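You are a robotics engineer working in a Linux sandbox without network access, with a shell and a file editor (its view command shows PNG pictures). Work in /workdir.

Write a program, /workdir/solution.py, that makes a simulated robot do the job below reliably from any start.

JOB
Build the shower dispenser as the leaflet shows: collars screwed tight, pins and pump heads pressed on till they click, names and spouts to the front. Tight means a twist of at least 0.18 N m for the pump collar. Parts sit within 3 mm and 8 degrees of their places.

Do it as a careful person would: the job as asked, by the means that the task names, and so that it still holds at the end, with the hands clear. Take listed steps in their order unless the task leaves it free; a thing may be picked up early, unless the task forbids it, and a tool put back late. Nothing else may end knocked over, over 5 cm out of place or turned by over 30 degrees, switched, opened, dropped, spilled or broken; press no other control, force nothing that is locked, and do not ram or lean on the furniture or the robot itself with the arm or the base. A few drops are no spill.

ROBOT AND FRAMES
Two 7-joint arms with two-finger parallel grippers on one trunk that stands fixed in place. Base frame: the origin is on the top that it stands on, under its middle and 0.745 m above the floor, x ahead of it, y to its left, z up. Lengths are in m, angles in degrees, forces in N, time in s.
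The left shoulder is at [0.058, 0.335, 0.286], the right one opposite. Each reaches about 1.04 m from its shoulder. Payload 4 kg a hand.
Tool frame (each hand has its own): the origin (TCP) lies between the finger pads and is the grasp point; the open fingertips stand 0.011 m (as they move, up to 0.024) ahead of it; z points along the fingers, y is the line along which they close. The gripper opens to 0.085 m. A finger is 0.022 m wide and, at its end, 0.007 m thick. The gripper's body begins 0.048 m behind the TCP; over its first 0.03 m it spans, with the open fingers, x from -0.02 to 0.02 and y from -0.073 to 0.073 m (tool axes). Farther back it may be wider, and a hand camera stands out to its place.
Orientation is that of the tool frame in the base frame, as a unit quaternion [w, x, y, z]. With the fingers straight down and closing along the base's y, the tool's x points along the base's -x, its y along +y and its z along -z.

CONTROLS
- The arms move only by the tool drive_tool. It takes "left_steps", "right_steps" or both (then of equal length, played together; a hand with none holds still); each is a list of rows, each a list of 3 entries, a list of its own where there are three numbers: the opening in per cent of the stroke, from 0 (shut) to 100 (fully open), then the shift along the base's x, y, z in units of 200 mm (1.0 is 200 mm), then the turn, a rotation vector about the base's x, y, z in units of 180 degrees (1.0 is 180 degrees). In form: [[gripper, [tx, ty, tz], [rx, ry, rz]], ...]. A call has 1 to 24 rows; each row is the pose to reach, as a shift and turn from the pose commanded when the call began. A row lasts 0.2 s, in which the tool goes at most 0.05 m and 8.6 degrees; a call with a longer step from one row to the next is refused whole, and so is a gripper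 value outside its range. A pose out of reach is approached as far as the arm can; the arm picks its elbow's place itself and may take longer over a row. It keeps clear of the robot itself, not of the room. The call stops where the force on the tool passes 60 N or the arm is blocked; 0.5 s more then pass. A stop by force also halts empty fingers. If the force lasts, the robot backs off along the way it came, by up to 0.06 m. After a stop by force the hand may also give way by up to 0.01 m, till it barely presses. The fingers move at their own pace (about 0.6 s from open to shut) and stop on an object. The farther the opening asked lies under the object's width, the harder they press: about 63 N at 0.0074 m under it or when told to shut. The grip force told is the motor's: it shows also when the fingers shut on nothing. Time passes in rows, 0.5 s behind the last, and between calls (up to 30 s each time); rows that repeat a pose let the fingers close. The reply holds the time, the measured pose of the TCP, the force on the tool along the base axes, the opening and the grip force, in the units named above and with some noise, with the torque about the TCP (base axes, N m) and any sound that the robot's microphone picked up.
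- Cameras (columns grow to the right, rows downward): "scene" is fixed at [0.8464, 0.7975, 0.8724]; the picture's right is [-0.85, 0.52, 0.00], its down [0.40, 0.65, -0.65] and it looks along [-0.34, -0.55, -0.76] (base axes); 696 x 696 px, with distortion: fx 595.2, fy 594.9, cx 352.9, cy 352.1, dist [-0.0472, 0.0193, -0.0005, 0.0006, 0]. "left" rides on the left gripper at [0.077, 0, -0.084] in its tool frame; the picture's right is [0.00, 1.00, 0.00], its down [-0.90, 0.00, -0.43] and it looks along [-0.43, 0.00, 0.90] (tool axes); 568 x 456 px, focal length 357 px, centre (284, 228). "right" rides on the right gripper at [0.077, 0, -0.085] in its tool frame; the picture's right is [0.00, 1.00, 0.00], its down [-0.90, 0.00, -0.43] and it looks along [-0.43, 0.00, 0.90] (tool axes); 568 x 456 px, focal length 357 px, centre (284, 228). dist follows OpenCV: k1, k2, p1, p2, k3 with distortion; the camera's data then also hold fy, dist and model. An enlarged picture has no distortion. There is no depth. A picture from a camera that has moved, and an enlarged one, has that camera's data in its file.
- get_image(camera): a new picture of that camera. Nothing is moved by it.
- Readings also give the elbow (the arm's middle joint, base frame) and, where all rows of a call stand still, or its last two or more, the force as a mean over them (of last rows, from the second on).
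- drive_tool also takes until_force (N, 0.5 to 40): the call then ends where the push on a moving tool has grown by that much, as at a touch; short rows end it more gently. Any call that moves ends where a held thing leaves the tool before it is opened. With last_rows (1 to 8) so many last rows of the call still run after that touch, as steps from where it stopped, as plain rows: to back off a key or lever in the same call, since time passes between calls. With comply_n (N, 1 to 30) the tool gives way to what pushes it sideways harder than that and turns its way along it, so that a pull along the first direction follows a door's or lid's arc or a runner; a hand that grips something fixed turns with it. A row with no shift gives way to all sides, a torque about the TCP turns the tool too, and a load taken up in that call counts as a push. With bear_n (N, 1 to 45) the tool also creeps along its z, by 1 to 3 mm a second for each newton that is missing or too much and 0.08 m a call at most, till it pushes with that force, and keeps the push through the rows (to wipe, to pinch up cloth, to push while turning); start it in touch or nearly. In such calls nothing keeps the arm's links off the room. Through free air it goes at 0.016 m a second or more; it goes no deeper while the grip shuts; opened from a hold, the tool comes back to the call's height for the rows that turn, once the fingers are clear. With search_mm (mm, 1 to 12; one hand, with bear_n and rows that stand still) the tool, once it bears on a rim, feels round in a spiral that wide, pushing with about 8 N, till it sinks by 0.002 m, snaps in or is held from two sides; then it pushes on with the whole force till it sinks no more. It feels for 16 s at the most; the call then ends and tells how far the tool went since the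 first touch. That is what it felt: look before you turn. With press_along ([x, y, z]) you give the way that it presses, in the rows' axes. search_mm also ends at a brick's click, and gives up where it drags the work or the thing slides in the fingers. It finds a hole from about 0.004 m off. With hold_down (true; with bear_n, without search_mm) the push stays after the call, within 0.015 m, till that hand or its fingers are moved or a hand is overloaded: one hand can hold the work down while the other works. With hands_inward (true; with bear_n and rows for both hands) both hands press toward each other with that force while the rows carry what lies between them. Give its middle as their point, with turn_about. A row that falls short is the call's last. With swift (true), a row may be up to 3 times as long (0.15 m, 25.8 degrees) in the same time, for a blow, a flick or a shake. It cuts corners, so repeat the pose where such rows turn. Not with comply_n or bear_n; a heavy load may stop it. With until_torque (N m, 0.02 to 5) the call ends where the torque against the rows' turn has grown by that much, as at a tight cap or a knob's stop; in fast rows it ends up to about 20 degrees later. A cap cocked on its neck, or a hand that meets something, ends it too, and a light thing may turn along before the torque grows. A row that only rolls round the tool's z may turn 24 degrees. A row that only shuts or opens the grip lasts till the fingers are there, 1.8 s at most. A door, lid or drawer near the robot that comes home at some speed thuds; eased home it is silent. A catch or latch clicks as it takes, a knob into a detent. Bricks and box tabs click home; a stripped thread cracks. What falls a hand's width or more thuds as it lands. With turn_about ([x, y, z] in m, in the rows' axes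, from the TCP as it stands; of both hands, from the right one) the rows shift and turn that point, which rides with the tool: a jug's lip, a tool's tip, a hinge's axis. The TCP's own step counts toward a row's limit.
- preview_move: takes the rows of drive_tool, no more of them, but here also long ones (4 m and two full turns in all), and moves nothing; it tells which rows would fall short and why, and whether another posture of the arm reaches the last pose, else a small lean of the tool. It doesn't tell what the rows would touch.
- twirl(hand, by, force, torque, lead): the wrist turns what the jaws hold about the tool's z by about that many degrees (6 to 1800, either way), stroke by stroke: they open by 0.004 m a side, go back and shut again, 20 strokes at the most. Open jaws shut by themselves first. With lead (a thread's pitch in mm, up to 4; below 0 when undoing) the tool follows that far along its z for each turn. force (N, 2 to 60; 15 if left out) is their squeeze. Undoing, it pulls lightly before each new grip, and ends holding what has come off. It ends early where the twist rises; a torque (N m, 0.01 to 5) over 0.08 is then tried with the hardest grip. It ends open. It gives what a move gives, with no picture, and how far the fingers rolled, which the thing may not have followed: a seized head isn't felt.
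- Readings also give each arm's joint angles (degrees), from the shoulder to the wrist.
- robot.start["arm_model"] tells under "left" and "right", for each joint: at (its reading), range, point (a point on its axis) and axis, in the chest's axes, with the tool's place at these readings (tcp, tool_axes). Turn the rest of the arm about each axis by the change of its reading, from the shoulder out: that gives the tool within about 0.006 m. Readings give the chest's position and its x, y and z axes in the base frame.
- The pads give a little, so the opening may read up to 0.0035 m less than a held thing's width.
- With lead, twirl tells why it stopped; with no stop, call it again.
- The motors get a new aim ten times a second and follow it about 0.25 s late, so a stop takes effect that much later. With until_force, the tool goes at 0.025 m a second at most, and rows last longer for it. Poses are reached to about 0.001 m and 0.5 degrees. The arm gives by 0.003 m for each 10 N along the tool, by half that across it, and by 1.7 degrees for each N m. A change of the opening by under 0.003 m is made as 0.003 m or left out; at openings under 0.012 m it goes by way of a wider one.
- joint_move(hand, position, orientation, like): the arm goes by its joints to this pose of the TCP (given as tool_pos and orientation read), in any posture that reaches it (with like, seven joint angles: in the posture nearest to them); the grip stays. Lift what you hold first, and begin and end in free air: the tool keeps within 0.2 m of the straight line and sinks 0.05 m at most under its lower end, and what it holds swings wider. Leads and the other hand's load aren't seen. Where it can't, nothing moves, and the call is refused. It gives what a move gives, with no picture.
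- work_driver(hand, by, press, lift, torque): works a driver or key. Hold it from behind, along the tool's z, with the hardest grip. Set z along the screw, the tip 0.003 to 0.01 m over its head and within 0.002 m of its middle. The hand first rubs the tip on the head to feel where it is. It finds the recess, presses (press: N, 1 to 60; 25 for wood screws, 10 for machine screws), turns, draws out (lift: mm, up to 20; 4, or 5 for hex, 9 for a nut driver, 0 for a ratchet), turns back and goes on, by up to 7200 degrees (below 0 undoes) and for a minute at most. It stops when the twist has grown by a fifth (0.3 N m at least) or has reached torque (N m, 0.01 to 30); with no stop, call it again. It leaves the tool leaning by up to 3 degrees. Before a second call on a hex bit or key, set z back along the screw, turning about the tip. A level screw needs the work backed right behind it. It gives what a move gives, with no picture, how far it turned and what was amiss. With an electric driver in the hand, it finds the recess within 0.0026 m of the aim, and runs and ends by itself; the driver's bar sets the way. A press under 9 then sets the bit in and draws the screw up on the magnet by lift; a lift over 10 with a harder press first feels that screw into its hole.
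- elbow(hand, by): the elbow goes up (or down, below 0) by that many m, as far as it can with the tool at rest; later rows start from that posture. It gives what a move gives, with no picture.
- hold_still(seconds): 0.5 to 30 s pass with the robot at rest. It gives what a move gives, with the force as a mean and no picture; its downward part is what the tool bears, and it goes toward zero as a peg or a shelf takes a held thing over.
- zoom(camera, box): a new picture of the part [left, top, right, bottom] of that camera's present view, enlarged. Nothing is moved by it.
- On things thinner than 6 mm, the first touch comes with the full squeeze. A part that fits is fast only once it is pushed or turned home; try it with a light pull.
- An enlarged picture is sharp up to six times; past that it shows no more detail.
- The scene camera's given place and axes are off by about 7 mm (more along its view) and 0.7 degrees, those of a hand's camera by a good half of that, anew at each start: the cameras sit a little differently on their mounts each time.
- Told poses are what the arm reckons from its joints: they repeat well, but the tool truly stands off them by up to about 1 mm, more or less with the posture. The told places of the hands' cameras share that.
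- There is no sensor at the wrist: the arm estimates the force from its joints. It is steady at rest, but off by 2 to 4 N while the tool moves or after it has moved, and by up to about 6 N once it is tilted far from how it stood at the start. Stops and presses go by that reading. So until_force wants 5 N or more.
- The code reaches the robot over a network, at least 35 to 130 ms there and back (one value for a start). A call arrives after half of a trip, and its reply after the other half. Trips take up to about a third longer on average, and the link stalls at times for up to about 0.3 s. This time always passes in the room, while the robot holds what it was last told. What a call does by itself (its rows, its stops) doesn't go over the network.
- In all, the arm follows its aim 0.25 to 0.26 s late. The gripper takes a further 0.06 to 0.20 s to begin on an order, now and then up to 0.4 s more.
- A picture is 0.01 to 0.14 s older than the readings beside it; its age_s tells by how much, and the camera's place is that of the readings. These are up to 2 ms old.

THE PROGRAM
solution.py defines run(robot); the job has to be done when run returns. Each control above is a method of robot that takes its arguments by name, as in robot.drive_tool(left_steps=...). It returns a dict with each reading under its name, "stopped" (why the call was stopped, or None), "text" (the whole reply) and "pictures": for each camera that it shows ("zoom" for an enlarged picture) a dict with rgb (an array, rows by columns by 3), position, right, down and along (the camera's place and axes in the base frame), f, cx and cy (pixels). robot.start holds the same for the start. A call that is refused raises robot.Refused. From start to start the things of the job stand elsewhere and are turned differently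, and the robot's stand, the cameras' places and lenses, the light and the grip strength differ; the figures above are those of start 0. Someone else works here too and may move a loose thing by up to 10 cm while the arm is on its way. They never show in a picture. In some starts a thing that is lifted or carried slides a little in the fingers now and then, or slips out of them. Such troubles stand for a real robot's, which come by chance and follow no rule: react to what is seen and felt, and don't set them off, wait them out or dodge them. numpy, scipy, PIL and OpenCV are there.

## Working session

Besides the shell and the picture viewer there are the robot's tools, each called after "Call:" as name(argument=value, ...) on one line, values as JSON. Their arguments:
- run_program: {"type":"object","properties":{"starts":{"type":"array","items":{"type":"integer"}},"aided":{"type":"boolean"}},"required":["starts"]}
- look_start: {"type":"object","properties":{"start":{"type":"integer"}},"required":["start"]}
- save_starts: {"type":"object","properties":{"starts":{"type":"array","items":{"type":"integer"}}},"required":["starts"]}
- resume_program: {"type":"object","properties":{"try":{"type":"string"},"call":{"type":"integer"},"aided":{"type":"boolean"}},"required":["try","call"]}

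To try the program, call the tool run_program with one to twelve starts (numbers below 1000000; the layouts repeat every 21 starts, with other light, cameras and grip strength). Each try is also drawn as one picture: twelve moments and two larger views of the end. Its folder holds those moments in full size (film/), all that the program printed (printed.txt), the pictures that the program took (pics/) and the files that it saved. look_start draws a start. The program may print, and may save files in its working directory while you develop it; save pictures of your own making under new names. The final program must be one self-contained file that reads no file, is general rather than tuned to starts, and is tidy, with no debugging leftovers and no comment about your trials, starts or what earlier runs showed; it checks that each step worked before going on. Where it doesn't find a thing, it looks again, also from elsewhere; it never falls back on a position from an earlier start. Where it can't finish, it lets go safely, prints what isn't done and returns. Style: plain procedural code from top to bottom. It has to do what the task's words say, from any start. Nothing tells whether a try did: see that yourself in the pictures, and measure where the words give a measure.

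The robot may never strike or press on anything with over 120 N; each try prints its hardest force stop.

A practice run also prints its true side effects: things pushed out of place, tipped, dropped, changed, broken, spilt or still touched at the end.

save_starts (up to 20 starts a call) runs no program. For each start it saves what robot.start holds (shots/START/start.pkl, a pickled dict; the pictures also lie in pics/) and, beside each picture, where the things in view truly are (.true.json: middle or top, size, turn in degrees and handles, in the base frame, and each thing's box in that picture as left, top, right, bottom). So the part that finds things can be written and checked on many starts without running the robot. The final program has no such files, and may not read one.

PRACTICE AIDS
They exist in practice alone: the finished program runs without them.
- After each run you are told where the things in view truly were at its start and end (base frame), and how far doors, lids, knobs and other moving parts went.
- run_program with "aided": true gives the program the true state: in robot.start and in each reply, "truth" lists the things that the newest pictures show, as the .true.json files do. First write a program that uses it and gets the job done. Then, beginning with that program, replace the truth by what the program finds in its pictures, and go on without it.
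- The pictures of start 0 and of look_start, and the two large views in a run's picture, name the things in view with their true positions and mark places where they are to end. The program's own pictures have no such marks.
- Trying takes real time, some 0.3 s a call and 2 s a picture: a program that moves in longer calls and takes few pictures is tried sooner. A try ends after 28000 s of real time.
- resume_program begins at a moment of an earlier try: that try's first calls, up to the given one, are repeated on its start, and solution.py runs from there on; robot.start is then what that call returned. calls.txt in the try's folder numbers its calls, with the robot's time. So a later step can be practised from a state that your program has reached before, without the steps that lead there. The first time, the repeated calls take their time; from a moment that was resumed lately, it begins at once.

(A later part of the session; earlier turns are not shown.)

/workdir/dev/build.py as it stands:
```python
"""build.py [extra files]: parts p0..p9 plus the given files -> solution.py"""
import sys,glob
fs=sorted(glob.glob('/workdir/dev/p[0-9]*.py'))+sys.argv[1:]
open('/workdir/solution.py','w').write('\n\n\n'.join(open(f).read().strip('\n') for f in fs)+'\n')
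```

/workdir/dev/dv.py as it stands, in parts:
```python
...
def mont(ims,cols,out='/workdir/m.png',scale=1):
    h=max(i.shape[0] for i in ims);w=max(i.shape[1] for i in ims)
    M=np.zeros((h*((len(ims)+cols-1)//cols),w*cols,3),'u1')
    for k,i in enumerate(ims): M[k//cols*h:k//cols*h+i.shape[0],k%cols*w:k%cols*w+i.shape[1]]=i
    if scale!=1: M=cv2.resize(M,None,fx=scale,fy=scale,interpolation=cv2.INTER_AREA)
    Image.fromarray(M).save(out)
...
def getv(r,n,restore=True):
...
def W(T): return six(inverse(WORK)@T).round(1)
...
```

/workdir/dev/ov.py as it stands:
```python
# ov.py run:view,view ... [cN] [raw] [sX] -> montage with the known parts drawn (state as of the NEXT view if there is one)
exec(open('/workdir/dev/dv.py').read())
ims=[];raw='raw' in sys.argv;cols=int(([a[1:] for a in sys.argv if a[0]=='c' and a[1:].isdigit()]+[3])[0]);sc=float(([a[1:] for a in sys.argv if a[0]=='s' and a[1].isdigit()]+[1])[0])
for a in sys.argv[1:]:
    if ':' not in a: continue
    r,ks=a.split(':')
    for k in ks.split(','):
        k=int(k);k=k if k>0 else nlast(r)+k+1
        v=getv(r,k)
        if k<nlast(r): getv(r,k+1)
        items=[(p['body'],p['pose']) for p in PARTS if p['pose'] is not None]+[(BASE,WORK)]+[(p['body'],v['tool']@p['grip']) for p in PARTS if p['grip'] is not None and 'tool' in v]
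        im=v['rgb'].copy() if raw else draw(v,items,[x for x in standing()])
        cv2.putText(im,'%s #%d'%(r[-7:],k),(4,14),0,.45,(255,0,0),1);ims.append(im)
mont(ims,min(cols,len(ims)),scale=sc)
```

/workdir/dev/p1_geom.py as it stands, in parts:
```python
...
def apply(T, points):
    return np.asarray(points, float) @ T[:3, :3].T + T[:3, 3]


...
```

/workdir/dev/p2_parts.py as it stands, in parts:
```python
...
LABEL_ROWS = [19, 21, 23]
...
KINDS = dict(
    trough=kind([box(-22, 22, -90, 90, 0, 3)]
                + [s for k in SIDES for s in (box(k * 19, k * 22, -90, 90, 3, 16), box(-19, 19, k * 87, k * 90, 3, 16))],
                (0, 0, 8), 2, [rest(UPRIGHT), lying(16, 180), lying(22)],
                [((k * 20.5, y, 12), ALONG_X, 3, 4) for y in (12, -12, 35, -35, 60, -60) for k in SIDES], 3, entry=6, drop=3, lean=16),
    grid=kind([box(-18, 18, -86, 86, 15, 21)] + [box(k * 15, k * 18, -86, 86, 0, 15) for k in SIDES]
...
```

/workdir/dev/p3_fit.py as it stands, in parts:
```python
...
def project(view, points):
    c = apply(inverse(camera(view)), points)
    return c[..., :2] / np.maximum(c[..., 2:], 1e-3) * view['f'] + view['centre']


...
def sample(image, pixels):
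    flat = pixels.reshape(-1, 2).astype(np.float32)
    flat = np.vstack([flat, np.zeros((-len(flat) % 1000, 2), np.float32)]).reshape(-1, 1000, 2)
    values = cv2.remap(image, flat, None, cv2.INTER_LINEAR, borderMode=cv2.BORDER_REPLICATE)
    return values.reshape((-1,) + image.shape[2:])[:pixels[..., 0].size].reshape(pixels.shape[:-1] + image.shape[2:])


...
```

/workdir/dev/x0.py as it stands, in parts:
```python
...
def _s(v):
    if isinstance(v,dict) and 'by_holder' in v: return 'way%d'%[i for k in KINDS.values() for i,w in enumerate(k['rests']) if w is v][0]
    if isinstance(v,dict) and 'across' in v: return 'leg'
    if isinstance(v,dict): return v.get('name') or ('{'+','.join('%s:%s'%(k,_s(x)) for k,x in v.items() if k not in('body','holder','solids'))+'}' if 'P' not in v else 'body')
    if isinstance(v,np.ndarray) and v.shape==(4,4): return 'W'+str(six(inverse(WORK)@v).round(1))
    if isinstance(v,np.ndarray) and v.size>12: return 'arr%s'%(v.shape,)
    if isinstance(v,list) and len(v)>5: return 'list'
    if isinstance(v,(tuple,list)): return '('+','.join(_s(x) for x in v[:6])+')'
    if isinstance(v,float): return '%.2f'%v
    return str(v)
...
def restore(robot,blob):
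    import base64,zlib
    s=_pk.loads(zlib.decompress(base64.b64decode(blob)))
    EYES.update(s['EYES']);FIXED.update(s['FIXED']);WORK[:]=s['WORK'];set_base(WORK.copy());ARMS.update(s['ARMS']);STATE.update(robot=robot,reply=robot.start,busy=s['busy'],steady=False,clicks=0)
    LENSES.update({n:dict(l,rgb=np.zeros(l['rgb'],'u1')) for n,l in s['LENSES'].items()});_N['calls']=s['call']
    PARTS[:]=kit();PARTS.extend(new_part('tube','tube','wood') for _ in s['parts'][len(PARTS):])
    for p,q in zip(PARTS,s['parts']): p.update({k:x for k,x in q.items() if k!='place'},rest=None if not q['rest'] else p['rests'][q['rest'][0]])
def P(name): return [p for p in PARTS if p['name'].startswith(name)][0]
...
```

```bash
cd /workdir; cat dev/p8_work.py
```

```text
# ---------------------------------------------------------------- picking up

def step_aside(hand):
    """Move the hand a little to the side, for a second view. Tells whether there was room."""
    start, world = ARMS[hand]['aim'], obstacles(hand)
    for x, y in ((0, 45), (0, -45), (-35, 0), (35, 0)):
        T = raised(start @ shift(x, y, 0), 12)
        q = settle(hand, joints(hand)[None], T)[0]
        if len(postures(hand, T)[0]) and room(hand, q) > 8 and way_room(hand, joints(hand), q, hand_cloud(width(hand))[::3], world) > 8:
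            return not glide(hand, T)
    return False


def locate(part, views, shifts, slack):
    """Fit a part freely to the views, from the best of the shifts from its noted pose. Gives how well it agrees, and the pose."""
    others, body, best = standing(part), part['body'], (0.0, None)
    scores = np.mean([scan(view, body, part['pose'], shifts, slack, others) for view in views], 0) - 0.004 / slack * np.linalg.norm(shifts * [1, 1, 0.2], axis=1)
    for _ in range(3):
        start = shifts[scores.argmax()]
        scores[np.linalg.norm(shifts - start, axis=1) < 4 * slack] = -1
        T = fit([(view, body) for view in views], shift(*start) @ part['pose'], (2, 2, 3, 3, 3, 4), slack * np.array([3, 2.4, 2]), others)[0]
        T = fit([(view, body) for view in views], T, (2, 2, 3, 3, 3, 4), (1, 0.7, 0.5, 0.4, 0.3), others)[0]
        colour = 'paper' if part['colour'] == 'black' else part['colour']
        score = np.mean([agreement(view, body, colour, T, others)[0] for view in views])
        if score > best[0] + 0.02:
            best = score, T
    return best


def measure(part, hand):
    """Look from two sides at a part that is in the dispenser and note its pose. Tells whether it was seen there."""
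    wide, views = snap(hand, around(BASE, WORK)), [snap(hand, around(part['body'], part['pose'], 15))]
    if step_aside(hand):
        views.append(snap(hand, around(part['body'], part['pose'], 15)))
    sight_base([wide] + views)
    near, heights = np.arange(-2, 2.1, 0.5), np.arange(-2, min(part['entry'], 30) + 3) - offset(part)[2]
    score, T = locate(part, views, lattice(near, near, heights), 0.5)
    if score < CERTAIN:
        far = lattice(range(-10, 11, 2), range(-44, 45, 2), heights[::2]) @ WORK[:3, :3].T
        score, T = max((score + 0.05, T), locate(part, views, far, 1.2), key=lambda found: found[0])
    log('measured', _s(T), score)
    if score > LIKELY:
        part['pose'] = T
    return score > LIKELY


def inspect(part, hand):
    """Look at a part from where the hand stands and note how it lies. Tells whether it is where it was thought to be."""
    before, way, core = part['pose'], part['rest'], where(part)
    if way:
        view, others = snap(hand, around(part['body'], before, 22)), standing(part)
        score, T = refine_anyhow(view, part, before, others) if way is part['anyhow'] else refine(view, part, way, before, others)
        if score < 0.86:
            score, way, T = max((score, way, T), recognise(part, view, core, 12), key=lambda found: found[0])
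        if 0.3 < score < CERTAIN:
            score, way, T = max((score, way, T), recognise_anyhow(part, view, core), key=lambda found: found[0] - 0.04 * (found[1] is part['anyhow']))
        log('inspected', score, _s(way), _s(T))
        if score > SURE:
            put_down(part, way, T, view)
            return True
    else:
        here = ARMS[hand]['aim']
        seen = measure(part, hand)
        glide(hand, here)
        if seen:
            return True
    lose(part, core)
    seek(part, snap(hand), np.vstack([tiles(core, 1), over_dispenser()]), SURE, True)
    if part['pose'] is None and way and score > 0.62:
        put_down(part, way, T, view)
        return True
    return False


def lose(part, near):
    part.update(pose=None, grip=None, lost_near=np.array([near[0], near[1], MAT_TOP]))


def review(part, hand):
    """Look at the loose things round a part, and search for those that are gone. Tells whether the hand has stayed where it was."""
    view, gone = snap(hand), []
    for other in PARTS:
        way, T = other['rest'], other['pose']
        if other is not part and way and way is not other['anyhow'] and T is not None and np.linalg.norm(where(other) - where(part)) < 170:
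            others = standing(other)
            if agreement(view, way['body'], 'paper', T, others)[1] > 0.75:
                score, T = refine(view, other, way, T, others)
                log('review', other['name'], score, gap(T, other['pose'])) if score < 0.75 else 0
                if score > CERTAIN:
                    put_down(other, way, T)
                elif score < 0.35 and not other['done']:
                    lose(other, where(other))
                    gone.append(other)
    gone = [other for other in gone if not seek(other, view, tiles(other['lost_near'], 1))]
    if gone:
        survey(gone)
    return not gone


def find(part):
    """Look for a part that is not where it was: with the scene camera, then from above."""
    lost = part['lost_near'] is not None
    survey([part], lost)
    stations = [apply(WORK, [50, y, 0]) for y in (0, -250, 250, -480, 480)]
    if lost:
        stations = sorted(stations + [part['lost_near']], key=lambda station: np.linalg.norm(station - part['lost_near']))
    for (skip, least, anyhow), station in itertools.product(((0, SURE, lost), (4, 0.64, True)), stations):
        hand = part['pose'] is None and look_from(station, 380, skip)
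        if hand:
            view = snap(hand)
            any(seek(part, view, spots, least, anyhow) for spots in regions(anyhow))
    return part['pose'] is not None


def open_to(hand, opening):
    if abs(opening - ARMS[hand]['opening']) > 2:
        set_opening(hand, opening)


def back_off(hand):
    """Draw the hand back along its fingers."""
    T = ARMS[hand]['aim']
    return glide(hand, T @ shift(0, 0, -20), 10) or glide(hand, T @ shift(0, 0, -HOVER))


def come_over(part):
    """Plan a part's next leg, and bring the hand over the part till a close look bears the plan out. Gives the leg, or None."""
    seen, leg, looks = False, None, 0
    for _ in range(16):
        if part['pose'] is None and not find(part):
            return None
        leg = plan(part, leg)
        if leg is None:
            hand = looks < 2 and look_from(where(part), 220, 3 * looks)
            if not hand:
                return None
            looks, seen = looks + 1, inspect(part, hand) and review(part, hand)
            continue
        hand, hover = leg['hand'], part['pose'] @ leg['G'] @ shift(0, 0, -HOVER)
        far, turned = gap(tool(hand), hover)
        if seen and far < 15 and turned < 12:
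            return leg
        open_to(hand, leg['opening'])
        arrived = use(hand) and travel(hand, hover)
        if not arrived:
            part['failed'] += [(hand, part['pose'] @ leg['G'])] * 3
        seen = arrived and inspect(part, hand) and review(part, hand)
    return None


def holding(part, leg):
    return max(leg['across'] - part['squeeze'], 0) + 1 < width(leg['hand']) < leg['across'] + 3.5


def take(part, leg):
    """Grip a part and lift it. Tells whether the hand got hold of it."""
    hand, hold = leg['hand'], part['pose'] @ leg['G']
    open_to(hand, leg['opening'])
    glide(hand, hold @ shift(0, 0, -30), 20, until_force=10) or glide(hand, hold, 4.5, until_force=7)
    missed = apply(inverse(hold), tool(hand)[:3, 3])
    if missed[2] > -1.5:
        set_opening(hand, leg['across'] - part['squeeze'])
        if holding(part, leg):
            T, lift = ARMS[hand]['aim'], lift_height(part)
            part.update(grip=shift(-missed[0], 0, -missed[2]) @ inverse(leg['G']), pose=None)
            glide(hand, raised(T, 12), 6) or glide(hand, raised(T, lift), 25)
            return True
        set_opening(hand, leg['opening'])
    part['failed'].append((hand, hold))
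    back_off(hand)
    return False


# ---------------------------------------------------------------- putting down

def held(part, view):
    return view['tool'] @ part['grip']


def look_in_hand(part, view):
    """See how a part sits in the fingers. Tells whether it is there."""
    body, axes, expected = part['body'], view['tool'], held(part, view)
    T = fit([(view, body)], expected, (1.5, 0.3, 0.5, 0.7, 1.5, 1), (1.5, 1.2, 0.8, 0.5, 0.3, 0.3), axes=axes)[0]
    score = agreement(view, body, part['colour'], T)[0]
    if score < SURE or gap(T, expected)[0] > 1.5:
        reach = 8 + int(0.3 * np.abs(apply(part['grip'], corners(body))[:, 0]).max())
        shifts = lattice(range(-reach, reach + 1), [0], range(-10, 15)) @ axes[:3, :3].T
        pivot = axes @ shift(0, 0, 14)
        turned = [pivot @ turn('y', tilt) @ inverse(pivot) @ expected for tilt in range(-30, 31, 3)]
        scores = np.array([scan(view, body, U, shifts, 0.8) for U in turned]) - 0.04 / reach * np.linalg.norm(shifts, axis=1)
        for row in np.argsort(-scores.max(1))[:4]:
            U = shift(*shifts[scores[row].argmax()]) @ turned[row]
            U = fit([(view, body)], U, (3, 0.3, 3, 0.7, 4, 1), (1.5, 1.2, 0.8, 0.5, 0.3, 0.3), axes=axes)[0]
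            agrees = agreement(view, body, part['colour'], U)[0] - 0.03
            if agrees > score:
                score, T = agrees, U
    if score > 0.4:
        part['grip'] = inverse(axes) @ T
    return score > 0.4


def sight_base(views, in_hand=()):
    """Note the pose of the dispenser, with all that sits in it, as a hand's camera sees it from where it stands."""
    others = [thing for thing in standing() if thing is not FIXED['base']] + list(in_hand)
    level, shifts = levelled(WORK), 0.5 * lattice(range(-7, 8), range(-7, 8), [0])
    scores = np.mean([scan(view, BASE, level, shifts, 0.5, others) for view in views], 0) - 0.01 * np.linalg.norm(shifts, axis=1)
    T = fit([(view, BASE) for view in views], shift(*shifts[scores.argmax()]) @ level, (3, 3, 1.5, 0.15, 0.15, 1), (1.2, 1, 0.8, 0.6, 0.5, 0.4), others)[0]
    for part in PARTS:
        if part['pose'] is not None and part['rest'] is None:
            part['pose'] = T @ inverse(WORK) @ part['pose']
    set_base(T)


def sight_place(part, hand):
    """Look at a held part and at its place. Gives how the place is shifted by the part under it, or None if the held part is not seen."""
    below, mouth = part['onto'], raised(WORK @ part['place'], min(part['entry'], 30))
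    wide = snap(hand, around(BASE, WORK))
    close = snap(hand, np.vstack([around(part['body'], tool(hand) @ part['grip']), around(part['body'], mouth)]))
    if not look_in_hand(part, close):
        return None
    in_hand = [(part['body']['solids'], held(part, close))]
    sight_base([wide, close], in_hand)
    if not below:
        return np.eye(4)
    others, top = standing(below) + in_hand, [0, 0, below['body']['hi'][2]]
    T = align(close, below['body'], below['pose'], 0.3, others=others)
    below['pose'] = fit([(close, below['body'])], T, (2, 2, 0.1, 0.2, 0.2, 0.5), (1, 0.7, 0.5, 0.4, 0.3), others)[0]
    return shift(*(apply(below['pose'], top) - apply(WORK @ below['place'], top))[:2], 0)


def as_it_hangs(part, world):
    """Goals on the mat for a held part, with the fingers straight down however it may sit in them."""
    for spot, yaw in itertools.product(free_spots(world), range(0, 360, 60)):
        T = turn('z', yaw) @ DOWN @ part['grip']
        under = np.r_[apply(T, part['core'])[:2], placed(part_cloud(part), [T])[:, 2].min()]
        yield dict(pose=shift(*spot - under) @ T, way=part['anyhow'], entry=10, drop=30)


def choose_goal(part, leg, keep=True):
    """Keep a leg's goal if the part can go there as it now sits in the fingers, or else choose another. Tells whether there is one."""
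    PLANNED.clear()
    world, G = surroundings(part), inverse(part['grip'])
    home = goals_at(part, WORK @ part['place']) * (keep and not leg['goal']['way'])
    stops = (goal for T, way in stopovers(part, world) for goal in goals_at(part, T, way))
    for goals in ([leg['goal']] * keep, home, stops, as_it_hangs(part, world)):
        best = np.inf
        for goal in sorted(goals, key=lambda goal: (goal['pose'] @ G)[2, 2]):
            lean = angle((goal['pose'] @ G)[:3, 2], [0, 0, -1])
            if lean < 77 and lean / 20 + 0.5 < best:
                cost, height = landing(part, leg['hand'], G, leg['across'], goal, world)
                if cost + lean / 20 < best:
                    best, choice = cost + lean / 20, dict(goal=goal, height=height)
        if best < np.inf:
            leg.update(choice)
            return True
    return False


def feel_round(hand):
    """Feel round for the way in, from where a held part bears on a rim."""
    drive(hand, [ARMS[hand]['aim']] * 2, bear_n=10, search_mm=3, press_along=[0, 0, -1])
    ARMS[hand]['aim'] = tool(hand)


def push_home(hand, most):
    """Push straight down from a touch, harder and harder up to most newtons. Tells whether a click was heard."""
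    start, clicks = tool(hand), STATE['clicks']
    for _ in range(16):
        lacking = most - STATE['reply'][hand + '_ft_force'][2]
        if lacking < 0 or STATE['clicks'] > clicks or tool(hand)[2, 3] < start[2, 3] - 18:
            break
        drift = (tool(hand) - start)[:2, 3]
        if glide(hand, shift(*-0.6 * drift, -np.clip(0.3 * lacking, 1.5, 4)) @ ARMS[hand]['aim']):
            break
    glide(hand, frame(np.r_[start[:2, 3], tool(hand)[2, 3]], start[:3, :3]))
    return STATE['clicks'] > clicks


def lower(part, leg, T, attempt):
    """Lower a held part till the tool is at T or the part stops. Tells whether it may be let go there."""
    hand, goal = leg['hand'], leg['goal']
    if glide(hand, raised(T, goal['entry'] + 6), 5, until_force=7) and tool(hand)[2, 3] > T[2, 3] + goal['entry'] + 8:
        return False
    glide(hand, raised(T, leg['height']), 4, until_force=7)
    if not goal['way'] and holding(part, leg):
        if tool(hand)[2, 3] - T[2, 3] > goal['drop'] + 1 + 5 * part['clicks'] * (not attempt):
            feel_round(hand)
        if part['clicks'] and tool(hand)[2, 3] - T[2, 3] < part['entry'] - 4 * (part['kind'] == 'pin') + 1:
            part['fast'] = push_home(hand, 50 if T[2, 2] < -0.95 else 14)
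    short = tool(hand)[2, 3] - T[2, 3]
    log('short', short)
    if short < leg['height'] - 1 and not part['clicks']:
        glide(hand, raised(ARMS[hand]['aim'], leg['height'] - short))
    return part['fast'] or holding(part, leg) and short < (leg['height'] + 10 if goal['way'] else goal['drop'] + 1)


def let_go(part, leg):
    set_opening(leg['hand'], leg['across'] + LET_GO)
    near = tool(leg['hand'])[:3, 3]
    back_off(leg['hand'])
    lose(part, near)


def put(part, leg):
    """Carry a held part to its leg's goal, or else to a stopover, and let it go there. Tells whether that was done."""
    hand, tries = leg['hand'], 0
    for _ in range(10):
        goal = leg['goal']
        arrived = holding(part, leg) and travel(hand, raised(goal['pose'] @ inverse(part['grip']), goal['entry'] + 30), part)
        if not holding(part, leg):
            return False
        if arrived and not goal['way']:
            error = sight_place(part, hand)
        else:
            error = np.eye(4) if look_in_hand(part, snap(hand, around(part['body'], tool(hand) @ part['grip'], 15))) else None
        if not choose_goal(part, leg, tries < 4):
            return False
        if arrived and (error is not None or goal['way']) and leg['goal'] is goal:
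            there = goal['pose'] if goal['way'] else error @ goal['pose']
            T = there @ inverse(part['grip'])
            if lower(part, leg, T, tries):
                let_go(part, leg)
                if goal['way'] is not part['anyhow']:
                    put_down(part, goal['way'], there)
                return True
            glide(hand, raised(T, goal['entry'] + 30), 15)
            if goal['way']:
                FIXED['unknown thing %d' % len(FIXED)] = [rod(25, 0, 25)], shift(*apply(there, part['core'])[:2], MAT_TOP)
        tries = 0 if tries == 4 else tries + 1
    return False


# ---------------------------------------------------------------- checking and fastening

def offset(part):
    """How far a part is off its place, in the work frame."""
    return apply(inverse(WORK) @ part['pose'], part['core']) - apply(part['place'], part['core'])


def askew(part):
    """By how many degrees a part is turned or tilted from its place."""
    T = inverse(WORK) @ part['pose']
    turned = abs(wrap(heading(T[:, 0]) * part['turns'])) / max(part['turns'], 1)
    return max(turned, angle(T[:3, 2], [0, 0, 1]))


def come_upright(part, tips, opening):
    """Bring a hand with its fingers straight down over a part in the dispenser, and look at the part.

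    Gives the hand and the pose that has the fingertips on the part's axis at the height tips over the mat, or None.
    """
    world, options = surroundings(part), []
    for hand, yaw in itertools.product(HANDS, range(0, 360, 30)):
        T = WORK @ shift(*part['place'][:2, 3], tips + fingertip(opening)) @ turn('z', yaw) @ DOWN
        if hand_room(T, opening - 2, opening, world) > 0.5:
            cost = max(arm_cost(raised(T, up), hand, world) for up in (0, HOVER))
            options.append((cost + (hand != STATE['busy']) + gap(tool(hand), T)[1] / 200, hand, T))
    for cost, hand, T in sorted(options, key=lambda option: option[0])[:3]:
        open_to(hand, opening)
        if cost < np.inf and use(hand) and travel(hand, raised(T, HOVER)) and measure(part, hand):
            top = apply(part['pose'], [0, 0, part['body']['hi'][2]])
            T = frame(np.r_[top[:2], WORK[2, 3] + tips + fingertip(opening)], T[:3, :3])
            glide(hand, raised(T, HOVER - 15))
            return hand, T
    return None


def press(part):
    """Press a pin or a head home with the shut fingertips."""
    stance = come_upright(part, part['place'][2, 3] + part['body']['hi'][2], 0)
    if stance:
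        hand, T = stance
        glide(hand, raised(T, offset(part)[2] + 8), 15)
        glide(hand, raised(T, -3), 4, until_force=7)
        part['fast'] = push_home(hand, 52) or tool(hand)[2, 3] < T[2, 3] + 1.5
        back_off(hand)


TWIST, LEAST_TWIST = 0.3, 0.23
PITCH = 3.0
SWEEP = 120


def roll_to(hand, place, wrist):
    """Roll the upright tool till its last joint stands at the angle wrist, and bring it to the place."""
    start, by = ARMS[hand]['aim'], wrist - joints(hand)[6]
    count = int(abs(by) / 7) + 1
    shares = (np.arange(count) + 1) / count
    upright = (turn('z', heading(start[:, 0]) + 180) @ DOWN)[:3, :3]
    drive(hand, [frame(start[:3, 3] + k * (place - start[:3, 3]), upright) @ turn('z', k * by) for k in shares])


def tighten(part):
    """Screw a collar down till the twist has risen to TWIST, in strokes that keep the wrist far from its limits."""
    stance = come_upright(part, 108.7, 42)
    if stance:
        hand, T = stance
        high = offset(part)[2]
        roll_to(hand, ARMS[hand]['aim'][:3, 3], -SWEEP / 2)
        if not glide(hand, raised(frame(T[:3, 3], ARMS[hand]['aim'][:3, :3]), np.clip(high - 3, 0, 4)), 8, until_force=10):
            for _ in range(13):
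                stopped = command('twirl', hand=hand, by=SWEEP, force=20, torque=TWIST, lead=PITCH)['stopped']
                ARMS[hand].update(aim=tool(hand), opening=width(hand))
                log('stroke', joints(hand), six(inverse(WORK) @ tool(hand)))
                if stopped:
                    slips_at = re.search(r'about ([0-9.]+) N m', stopped)
                    part['fast'] = 'torque asked' in stopped or bool(slips_at) and float(slips_at[1]) >= LEAST_TWIST
                    break
                high -= PITCH * SWEEP / 360
                roll_to(hand, raised(T, np.clip(high - 3, 0, 4))[:3, 3], -SWEEP / 2)
        back_off(hand)
```

```bash
cd /workdir; cat dev/dv.py dev/mkres.py dev/x2.py dev/lg.sh dev/sub.py dev/tp2.py; python dev/ov.py 018_start10:45,46,47,210,212,216 raw
```

```text
import itertools,numpy as np,cv2,pickle,glob,sys,time
from scipy.spatial.transform import Rotation
from PIL import Image
np.set_printoptions(precision=2,suppress=True,linewidth=170)
for _f in sorted(glob.glob('/workdir/dev/p[1-9]*.py')): exec(compile(open(_f).read(),_f,'exec'))
def load(d,n,ks=None):
    D=pickle.load(open(f'{d}/{n}.pkl','rb'))
    return [dict(as_view(p,D['hand']),r=D['r']) for k,p in enumerate(D['pics']) if ks is None or k in ks]
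def draw(view,items,others=(),s=1):
    im=cv2.resize(view['rgb'],None,fx=s,fy=s,interpolation=cv2.INTER_CUBIC)
    for body,T in items:
        X,px,n,o,i=edge_points(view,body,T,others)
        for p,oo in zip((px+.5)*s-.5,o): cv2.circle(im,tuple(int(round(a*16)) for a in p),8,(255,255,0) if oo else (255,0,255),-1,cv2.LINE_8,4)
    return im
def mont(ims,cols,out='/workdir/m.png',scale=1):
    h=max(i.shape[0] for i in ims);w=max(i.shape[1] for i in ims)
    M=np.zeros((h*((len(ims)+cols-1)//cols),w*cols,3),'u1')
    for k,i in enumerate(ims): M[k//cols*h:k//cols*h+i.shape[0],k%cols*w:k%cols*w+i.shape[1]]=i
    if scale!=1: M=cv2.resize(M,None,fx=scale,fy=scale,interpolation=cv2.INTER_AREA)
    Image.fromarray(M).save(out)
def six(T): return np.r_[T[:3,3],Rotation.from_matrix(T[:3,:3]).as_euler('xyz',degrees=True)]
def joint(items,reaches,eye='left',fixeye=False):
    """items: list of dict(views, make(params)->shape, par{}, free[], T, spread)"""
    for reach in reaches:
        n=6+sum(6+len(it.get('free',[])) for it in items);H=np.zeros((n,n));g=np.zeros(n);k=6;st=[]
        H[:6,:6]=np.diag(np.array([10,10,10,.02,.02,.02])**-2.)*(1e12 if fixeye else 1)
        for it in items:
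            free=it.get('free',[]);par=it.get('par',{});b=it['make'](**par);T=it['T'];m=6+len(free);db=[]
            for f in free:
                for e in (.002,-.002):
                    b2=it['make'](**dict(par,**{f:par[f]+e}))
                    if len(b2['P'])==len(b['P']):break
                else: b2=b
                db.append((b2,e))
            ws=[]
            for v in it['views']:
                X,way,e,w,idx=edge_rows(v,b,T,reach,it.get('others',()))
                if not len(X):continue
                C=camera(v);wl=way@C[:3,:3]
                J=np.zeros((len(X),n));J[:,:6]=-np.c_[wl,np.cross(apply(inverse(C),X),wl)]
                J[:,k:k+6]=np.c_[way,np.cross(X-T[:3,3],way)]
                for j,(b2,eps) in enumerate(db):
                    out=unit(X-apply(T,b['P'][idx]))
                    J[:,k+6+j]=((((b2['P']-b['P'])[idx]@T[:3,:3].T)+out*(b2['radius']-b['radius'])[idx,None])*way).sum(1)/eps
                ww=w/(.35+.5*reach)**2;H+=J.T@(J*ww[:,None]);g+=J.T@(ww*e);ws.append(np.c_[w,e])
            sp=np.array(it.get('spread',[5]*6),float);sp[3:]=np.radians(sp[3:])
            H[k:k+m,k:k+m]+=np.diag(np.r_[np.maximum(sp,1e-6),np.full(len(free),1.)]**-2);k+=m
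            ws=np.vstack(ws);st.append((round(np.minimum(ws[:,0]*2.5,1).mean(),2).item(),round(np.sqrt((ws[:,0]*ws[:,1]**2).sum()/ws[:,0].sum()),3).item()))
        x=np.linalg.solve(H,g);sd=np.sqrt(np.diag(np.linalg.inv(H)));EYES[eye]=EYES.get(eye,np.eye(4))@nudge(np.eye(4),x[:6]);k=6
        for it in items:
            it['T']=nudge(it['T'],x[k:k+6]);k+=6;it['sd']={}
            for f in it.get('free',[]): it['par'][f]+=x[k];it['sd'][f]=sd[k];k+=1
    print('eye',six(EYES[eye]),st)
    for it in items: print('  ',it.get('name',''),six(it['T']),' '.join('%s=%.2f(%.2f)'%(f,it['par'][f],it['sd'][f]) for f in it.get('free',[])))
import warnings;warnings.filterwarnings('ignore')
def rundir(r): return '/workdir/runs/'+r if isinstance(r,str) and not r.startswith('/') else r
def getv(r,n,restore=True):
    D=pickle.load(open('%s/v%03d.pkl'%(rundir(r),n),'rb'));rgb=cv2.imdecode(D['jpg'],1)
    v=dict(D['view'],rgb=rgb,like={},soft=cv2.GaussianBlur(np.sqrt(rgb.astype(np.float32)+12)*20,(0,0),0.8))
    if restore:
        s=D['state'];EYES.clear();EYES.update(s['EYES']);FIXED.clear();FIXED.update(s['FIXED']);WORK[:]=s['WORK'];ARMS.update(s['ARMS']);STATE.update(reply=D['reply'],busy=s['busy'])
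        PARTS[:]=kit()
        PARTS.extend(new_part('tube','tube','wood') for _ in s['parts'][len(PARTS):])
        for p,q in zip(PARTS,s['parts']): p.update({k:x for k,x in q.items() if k not in('place',)},rest=None if q['rest'] is None or not q['rest'] else p['rests'][q['rest'][0]])
    return v
def nlast(r): return len(glob.glob(rundir(r)+'/v*.pkl'))
def W(T): return six(inverse(WORK)@T).round(1)
def P(name): return [p for p in PARTS if p['name'].startswith(name)][0]
def log(*a): print(*a)
def _s(T): return W(T)
"""mkres.py run view -> dev/xs.py with the state at the hold_still before that view; prints the call to resume at"""
exec(open('/workdir/dev/dv.py').read())
import base64,zlib,json
r,k=sys.argv[1],int(sys.argv[2]);D=pickle.load(open('%s/v%03d.pkl'%(rundir(r),k),'rb'));s=D['state']
if 'LENSES' not in s:
    s['LENSES']={}
    for n in('scene','left','right'):
        p=json.load(open('%s/pics/000_%s.json'%(rundir(r),n)));p['rgb']=np.array(Image.open('%s/pics/000_%s.png'%(rundir(r),n)))[...,:3]
        l=as_view(p,n);s['LENSES'][n]=dict(l,rgb=l['rgb'].shape,soft=None)
calls=[l.split() for l in open(rundir(r)+'/calls.txt')];calls={int(c[0]):c[3] for c in calls if c[0].isdigit()}
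c=D['call']
while calls[c]=='zoom': c-=1
s['call']=c;print('resume at',r,c,calls[c])
open('/workdir/dev/xs.py','w').write('BLOB=%r\n'%base64.b64encode(zlib.compress(pickle.dumps(s),9)).decode())
def tail(): log(' | '.join(l for l in STATE['reply']['text'].split('\n') if not l.startswith(('left_','right_','chest','time_s'))))
def run(robot):
    restore(robot,BLOB);h='left'
    part=P('pump of the green');leg=dict(hand=h,across=12,goal=min(goals_at(part,WORK@part['place']),key=lambda g:gap(g['pose'],tool(h)@part['grip'])[1]))
    put(part,leg);measure(part,h)
    for c in('orange','blue'):
        part=P('pump of the '+c);leg=come_over(part);take(part,leg);put(part,leg);measure(part,h)
    part=P('collar of the green');leg=come_over(part);take(part,leg)
    T=leg['goal']['pose']@inverse(part['grip']);travel(h,raised(T,76),part);err=sight_place(part,h);T=err@leg['goal']['pose']@inverse(part['grip'])
    log(_s(T),_s(part['grip']))
    glide(h,raised(T,52),12);glide(h,raised(T,0),4,until_force=7);feel(h)
    drive(h,[ARMS[h]['aim']]*2,bear_n=8,search_mm=3);feel(h);tail()
    ARMS[h]['aim']=tool(h);snap(h,around(part['body'],WORK@part['place'],20))
    for k in range(6):
        r=command('twirl',hand=h,by=360,force=15,torque=0.25,lead=3);feel(h);tail();ARMS[h]['aim']=tool(h)
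        snap(h,around(part['body'],WORK@part['place'],20))
        if r['stopped']: break
    ARMS[h]['opening']=width(h);back_off(h);part['grip']=None;put_down(part,None,WORK@part['place']);measure(part,h)
    part=P('head of the green');leg=come_over(part);take(part,leg)
    T=leg['goal']['pose']@inverse(part['grip']);travel(h,raised(T,45),part);err=sight_place(part,h);T=err@leg['goal']['pose']@inverse(part['grip'])
    log(_s(T),_s(part['grip']))
    glide(h,raised(T,16),12);feel(h)
    for z in list(range(12,-35,-2)):
        s=glide(h,raised(T,z),3);feel(h,z)
        if s or STATE['reply'][h+'_ft_force'][2]>45 or STATE['reply'].get('heard'): break
    glide(h,tool(h));feel(h)
    let_go(h,26);part['grip']=None;put_down(part,None,WORK@part['place']);measure(part,h)
    park(h);snap('scene',around(BASE,WORK,30))
#!/bin/bash
# lg.sh run 'from pattern' [lines] [extra exclude]
grep -v -E "snap (left|right|scene)|travel.*True|choose_goal.*True|inspect.*True|  base |look_in_hand.*True|put .*True|feel_round|  done ${4:+|$4}" /workdir/runs/$1/log.txt | sed -n "/$2/,\$p" | sed -E "s/stopped in row [0-9]+ \((left|right) hand\): //g; s/the force on the tool changed by as much as was asked[^']*', [^}]*/FORCE/; s/it sank and bears again[^']*'/SANK/; s/the held thing left the tool[^}]*/LEFT/; s/ of the / /g; s/ cpu0\.[0-9]//; s/  +/ /g; s/([0-9]\.[0-9][0-9])[0-9]+/\1/g" | cut -c1-150 | head -${3:-100}
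def sub(f,a,b):
    f='/workdir/dev/'+f;s=open(f).read(); assert s.count(a)==1,(f,a,s.count(a)); open(f,'w').write(s.replace(a,b))
def between_(f,a,b,new):
    f='/workdir/dev/'+f;s=open(f).read();i=s.index(a);j=s.index(b,i) if b else len(s);open(f,'w').write(s[:i]+new+s[j:])
exec(open('/workdir/dev/dv.py').read())
def chain(p,n=4):
    for leg_no in range(n):
        t=time.time();leg=plan(p)
        if not leg: print(p['name'],'NO PLAN',W(p['pose']),'%.1fs'%(time.time()-t));break
        a=p['pose']@leg['G'];b=leg['goal']['pose']@leg['G']
        f=lambda T:'%s lean%2.0f x%4.0f'%(W(T)[:3].round(),angle(T[:3,2],[0,0,-1]),heading((inverse(WORK)@T)[:,0]))
        print('%-14s'%p['name'][:14],leg['hand'][0],'c%.1f'%leg['cost'],'w',leg['across'],leg['opening'],f(a),'->',f(b),'h%.1f'%leg['height'],'STOP' if leg['goal']['way'] else '','%.1fs'%(time.time()-t))
        STATE['busy']=leg['hand'];p.update(pose=leg['goal']['pose'],rest=leg['goal']['way'])
        if not leg['goal']['way']: break
if __name__=='__main__':
  for a in sys.argv[1:]:
    r,n=a.split(':');getv(r,nlast(r));print('==',r)
    for q in PARTS: q['failed']=[]
    chain(P(n))
```

View /workdir/m.png

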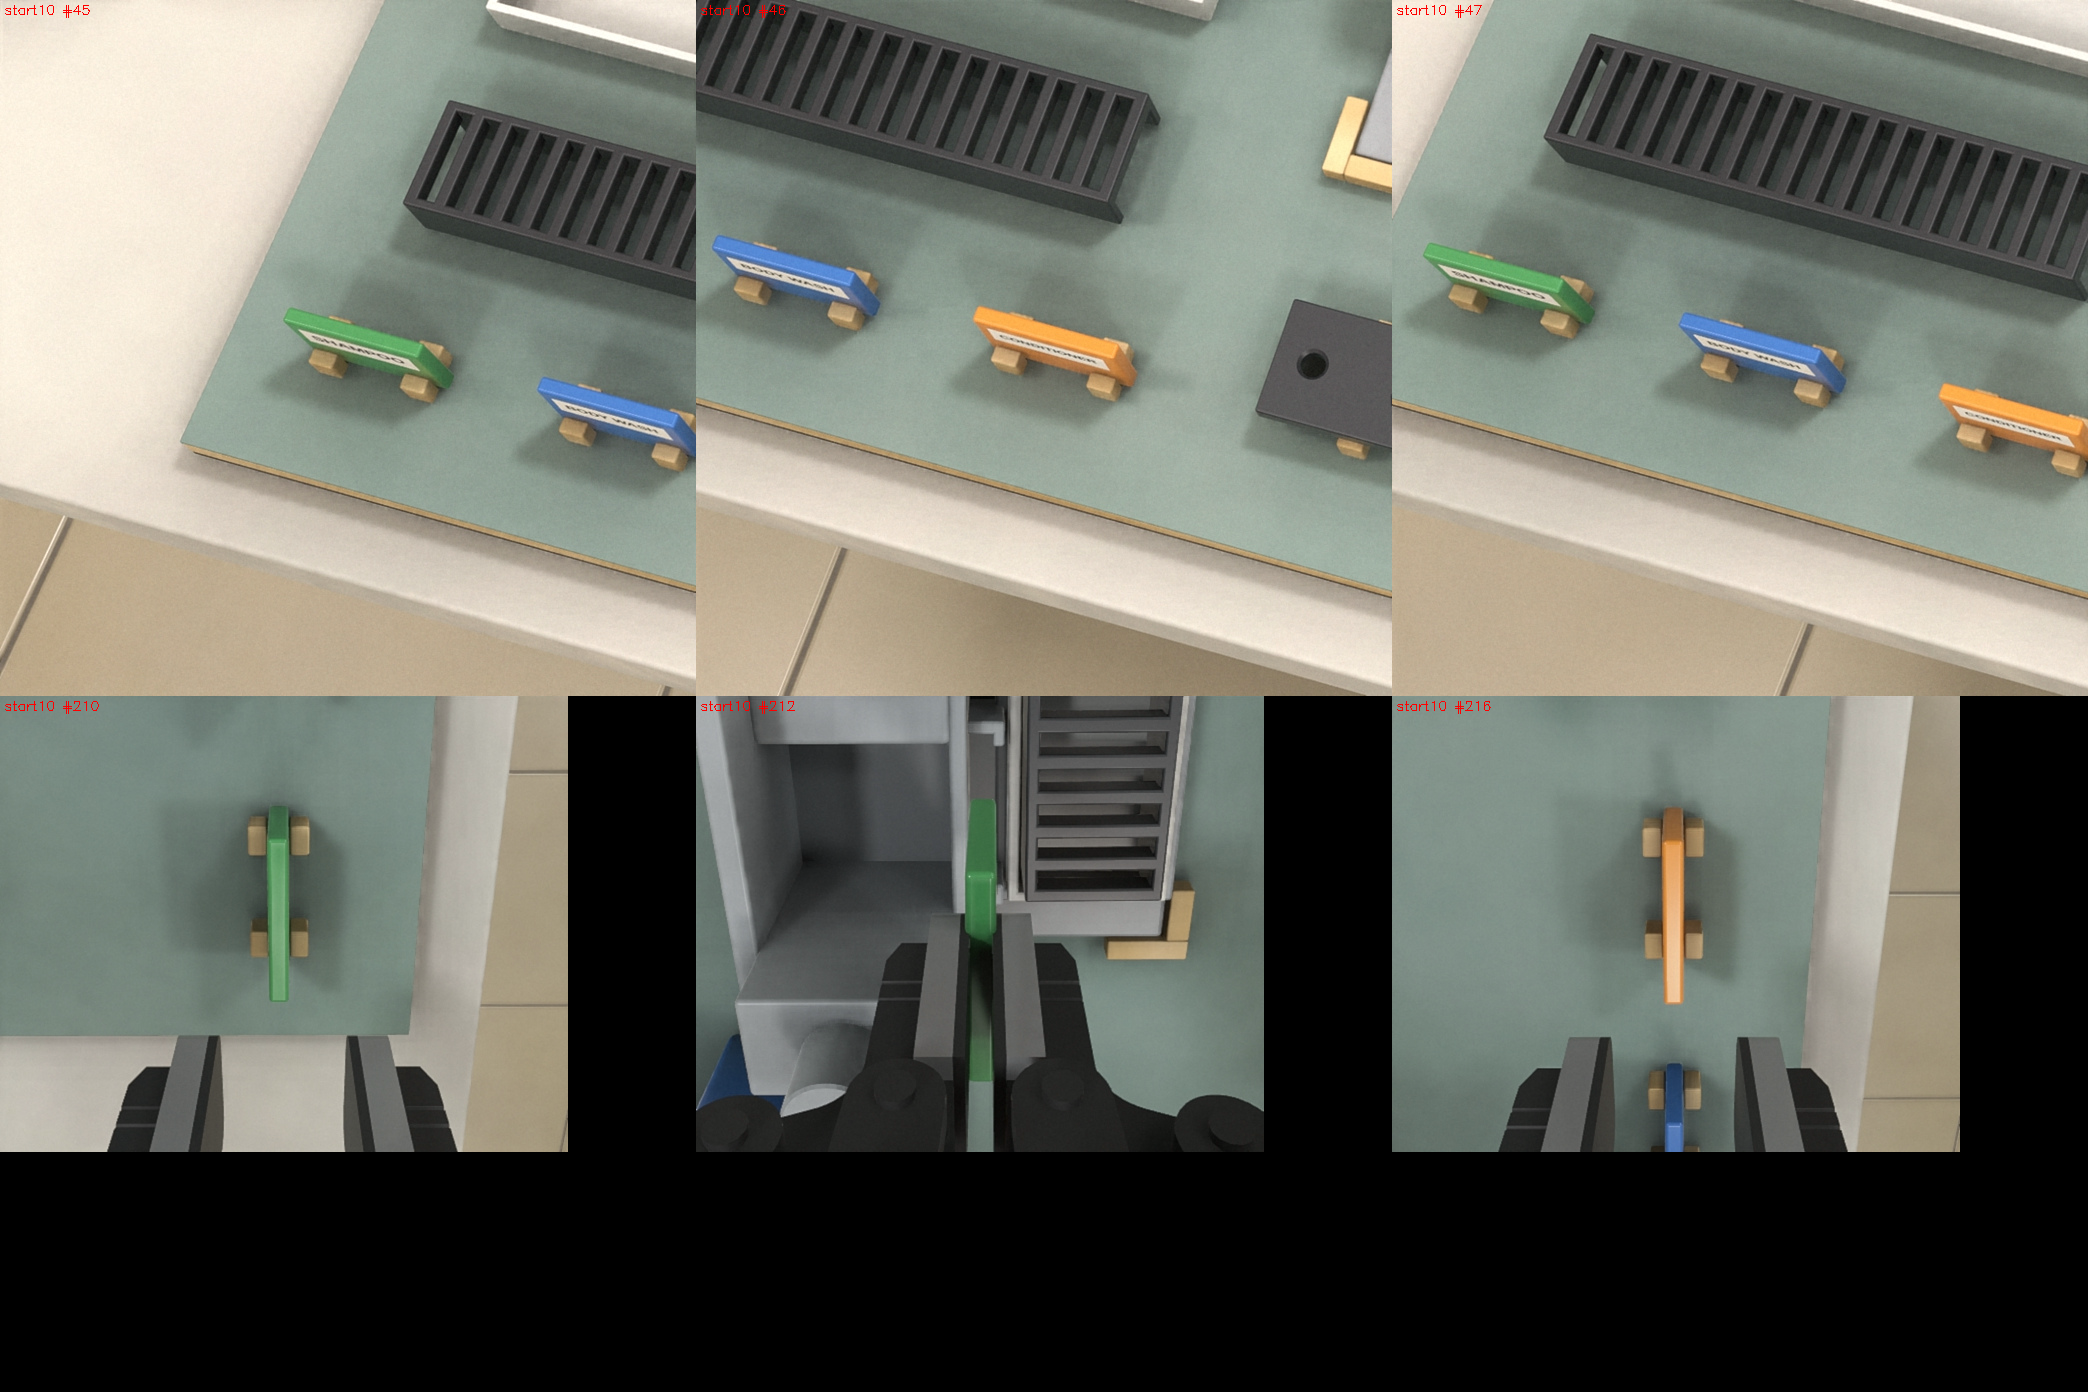

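```bash
cd /workdir; cat > /tmp/e1.py <<'E'
import sys;sys.path.insert(0,'dev');from sub import *
sub('x0.py',"""    if isinstance(v,dict) and 'by_holder' in v: return 'way%d'%[i for k in KINDS.values() for i,w in enumerate(k['rests']) if w is v][0]""","""    if isinstance(v,dict) and 'by_holder' in v: return 'way%d'%([i for k in KINDS.values() for i,w in enumerate(k['rests']) if w is v]+[-1])[0]""")
sub('x0.py',"""p.update({k:x for k,x in q.items() if k!='place'},rest=None if not q['rest'] else p['rests'][q['rest'][0]])""","""p.update({k:x for k,x in q.items() if k!='place'},rest=None if q['rest'] is None else p['rests'][q['rest'][0]] if q['rest'] else p['anyhow'])""")
sub('dv.py',"""rest=None if q['rest'] is None or not q['rest'] else p['rests'][q['rest'][0]])""","""rest=None if q['rest'] is None else p['rests'][q['rest'][0]] if q['rest'] else p['anyhow'])""")
sub('dv.py',"""def _s(T): return W(T)""","""def _s(T): return W(T) if isinstance(T,np.ndarray) else ('way%d'%([i for k in KINDS.values() for i,w in enumerate(k['rests']) if w is T]+[-1])[0] if T else None)""")
E
python /tmp/e1.py
cat > /tmp/t1.py <<'E'
exec(open('/workdir/dev/dv.py').read())
ims=[]
for n,c in ((45,'green'),(46,'orange'),(47,'blue')):
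    getv('018_start10',100);p=P(c+' name');T=p['pose'];v=getv('018_start10',n,False)
    ys,zs=np.meshgrid(np.arange(-25,25,.1),np.arange(33,-3,-.1))
    X=apply(T,np.stack([0*ys+2.5,ys,zs],-1));im=sample(v['rgb'],project(v,X)).copy()
    for z in (0,15,30): cv2.line(im,(0,330-z*10),(20,330-z*10),(255,0,0),1)
    for z in LABEL_ROWS: cv2.line(im,(0,330-z*10),(40,330-z*10),(0,0,0),1)
    ims.append(im);print(W(T))
mont(ims,3)
E
python /tmp/t1.py
```

```text
[ 170.3 -340.7    0.    -0.    -0.1   -0.4]
[ 170.2 -176.1    0.    -0.    -0.1   -0.1]
[ 170.4 -258.2    0.    -0.    -0.1   -0.4]
```

View /workdir/m.png

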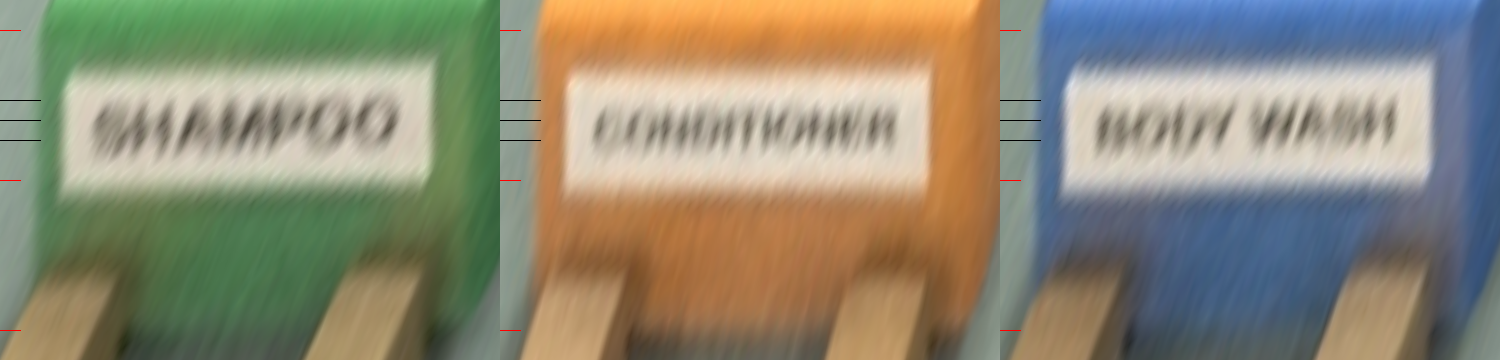

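```bash
cd /workdir; python dev/build.py dev/x0.py; python -m pyflakes solution.py 2>&1 | head; python -c "import ast;ast.parse(open('solution.py').read())"
```

```text
python3.13: No module named pyflakes
```

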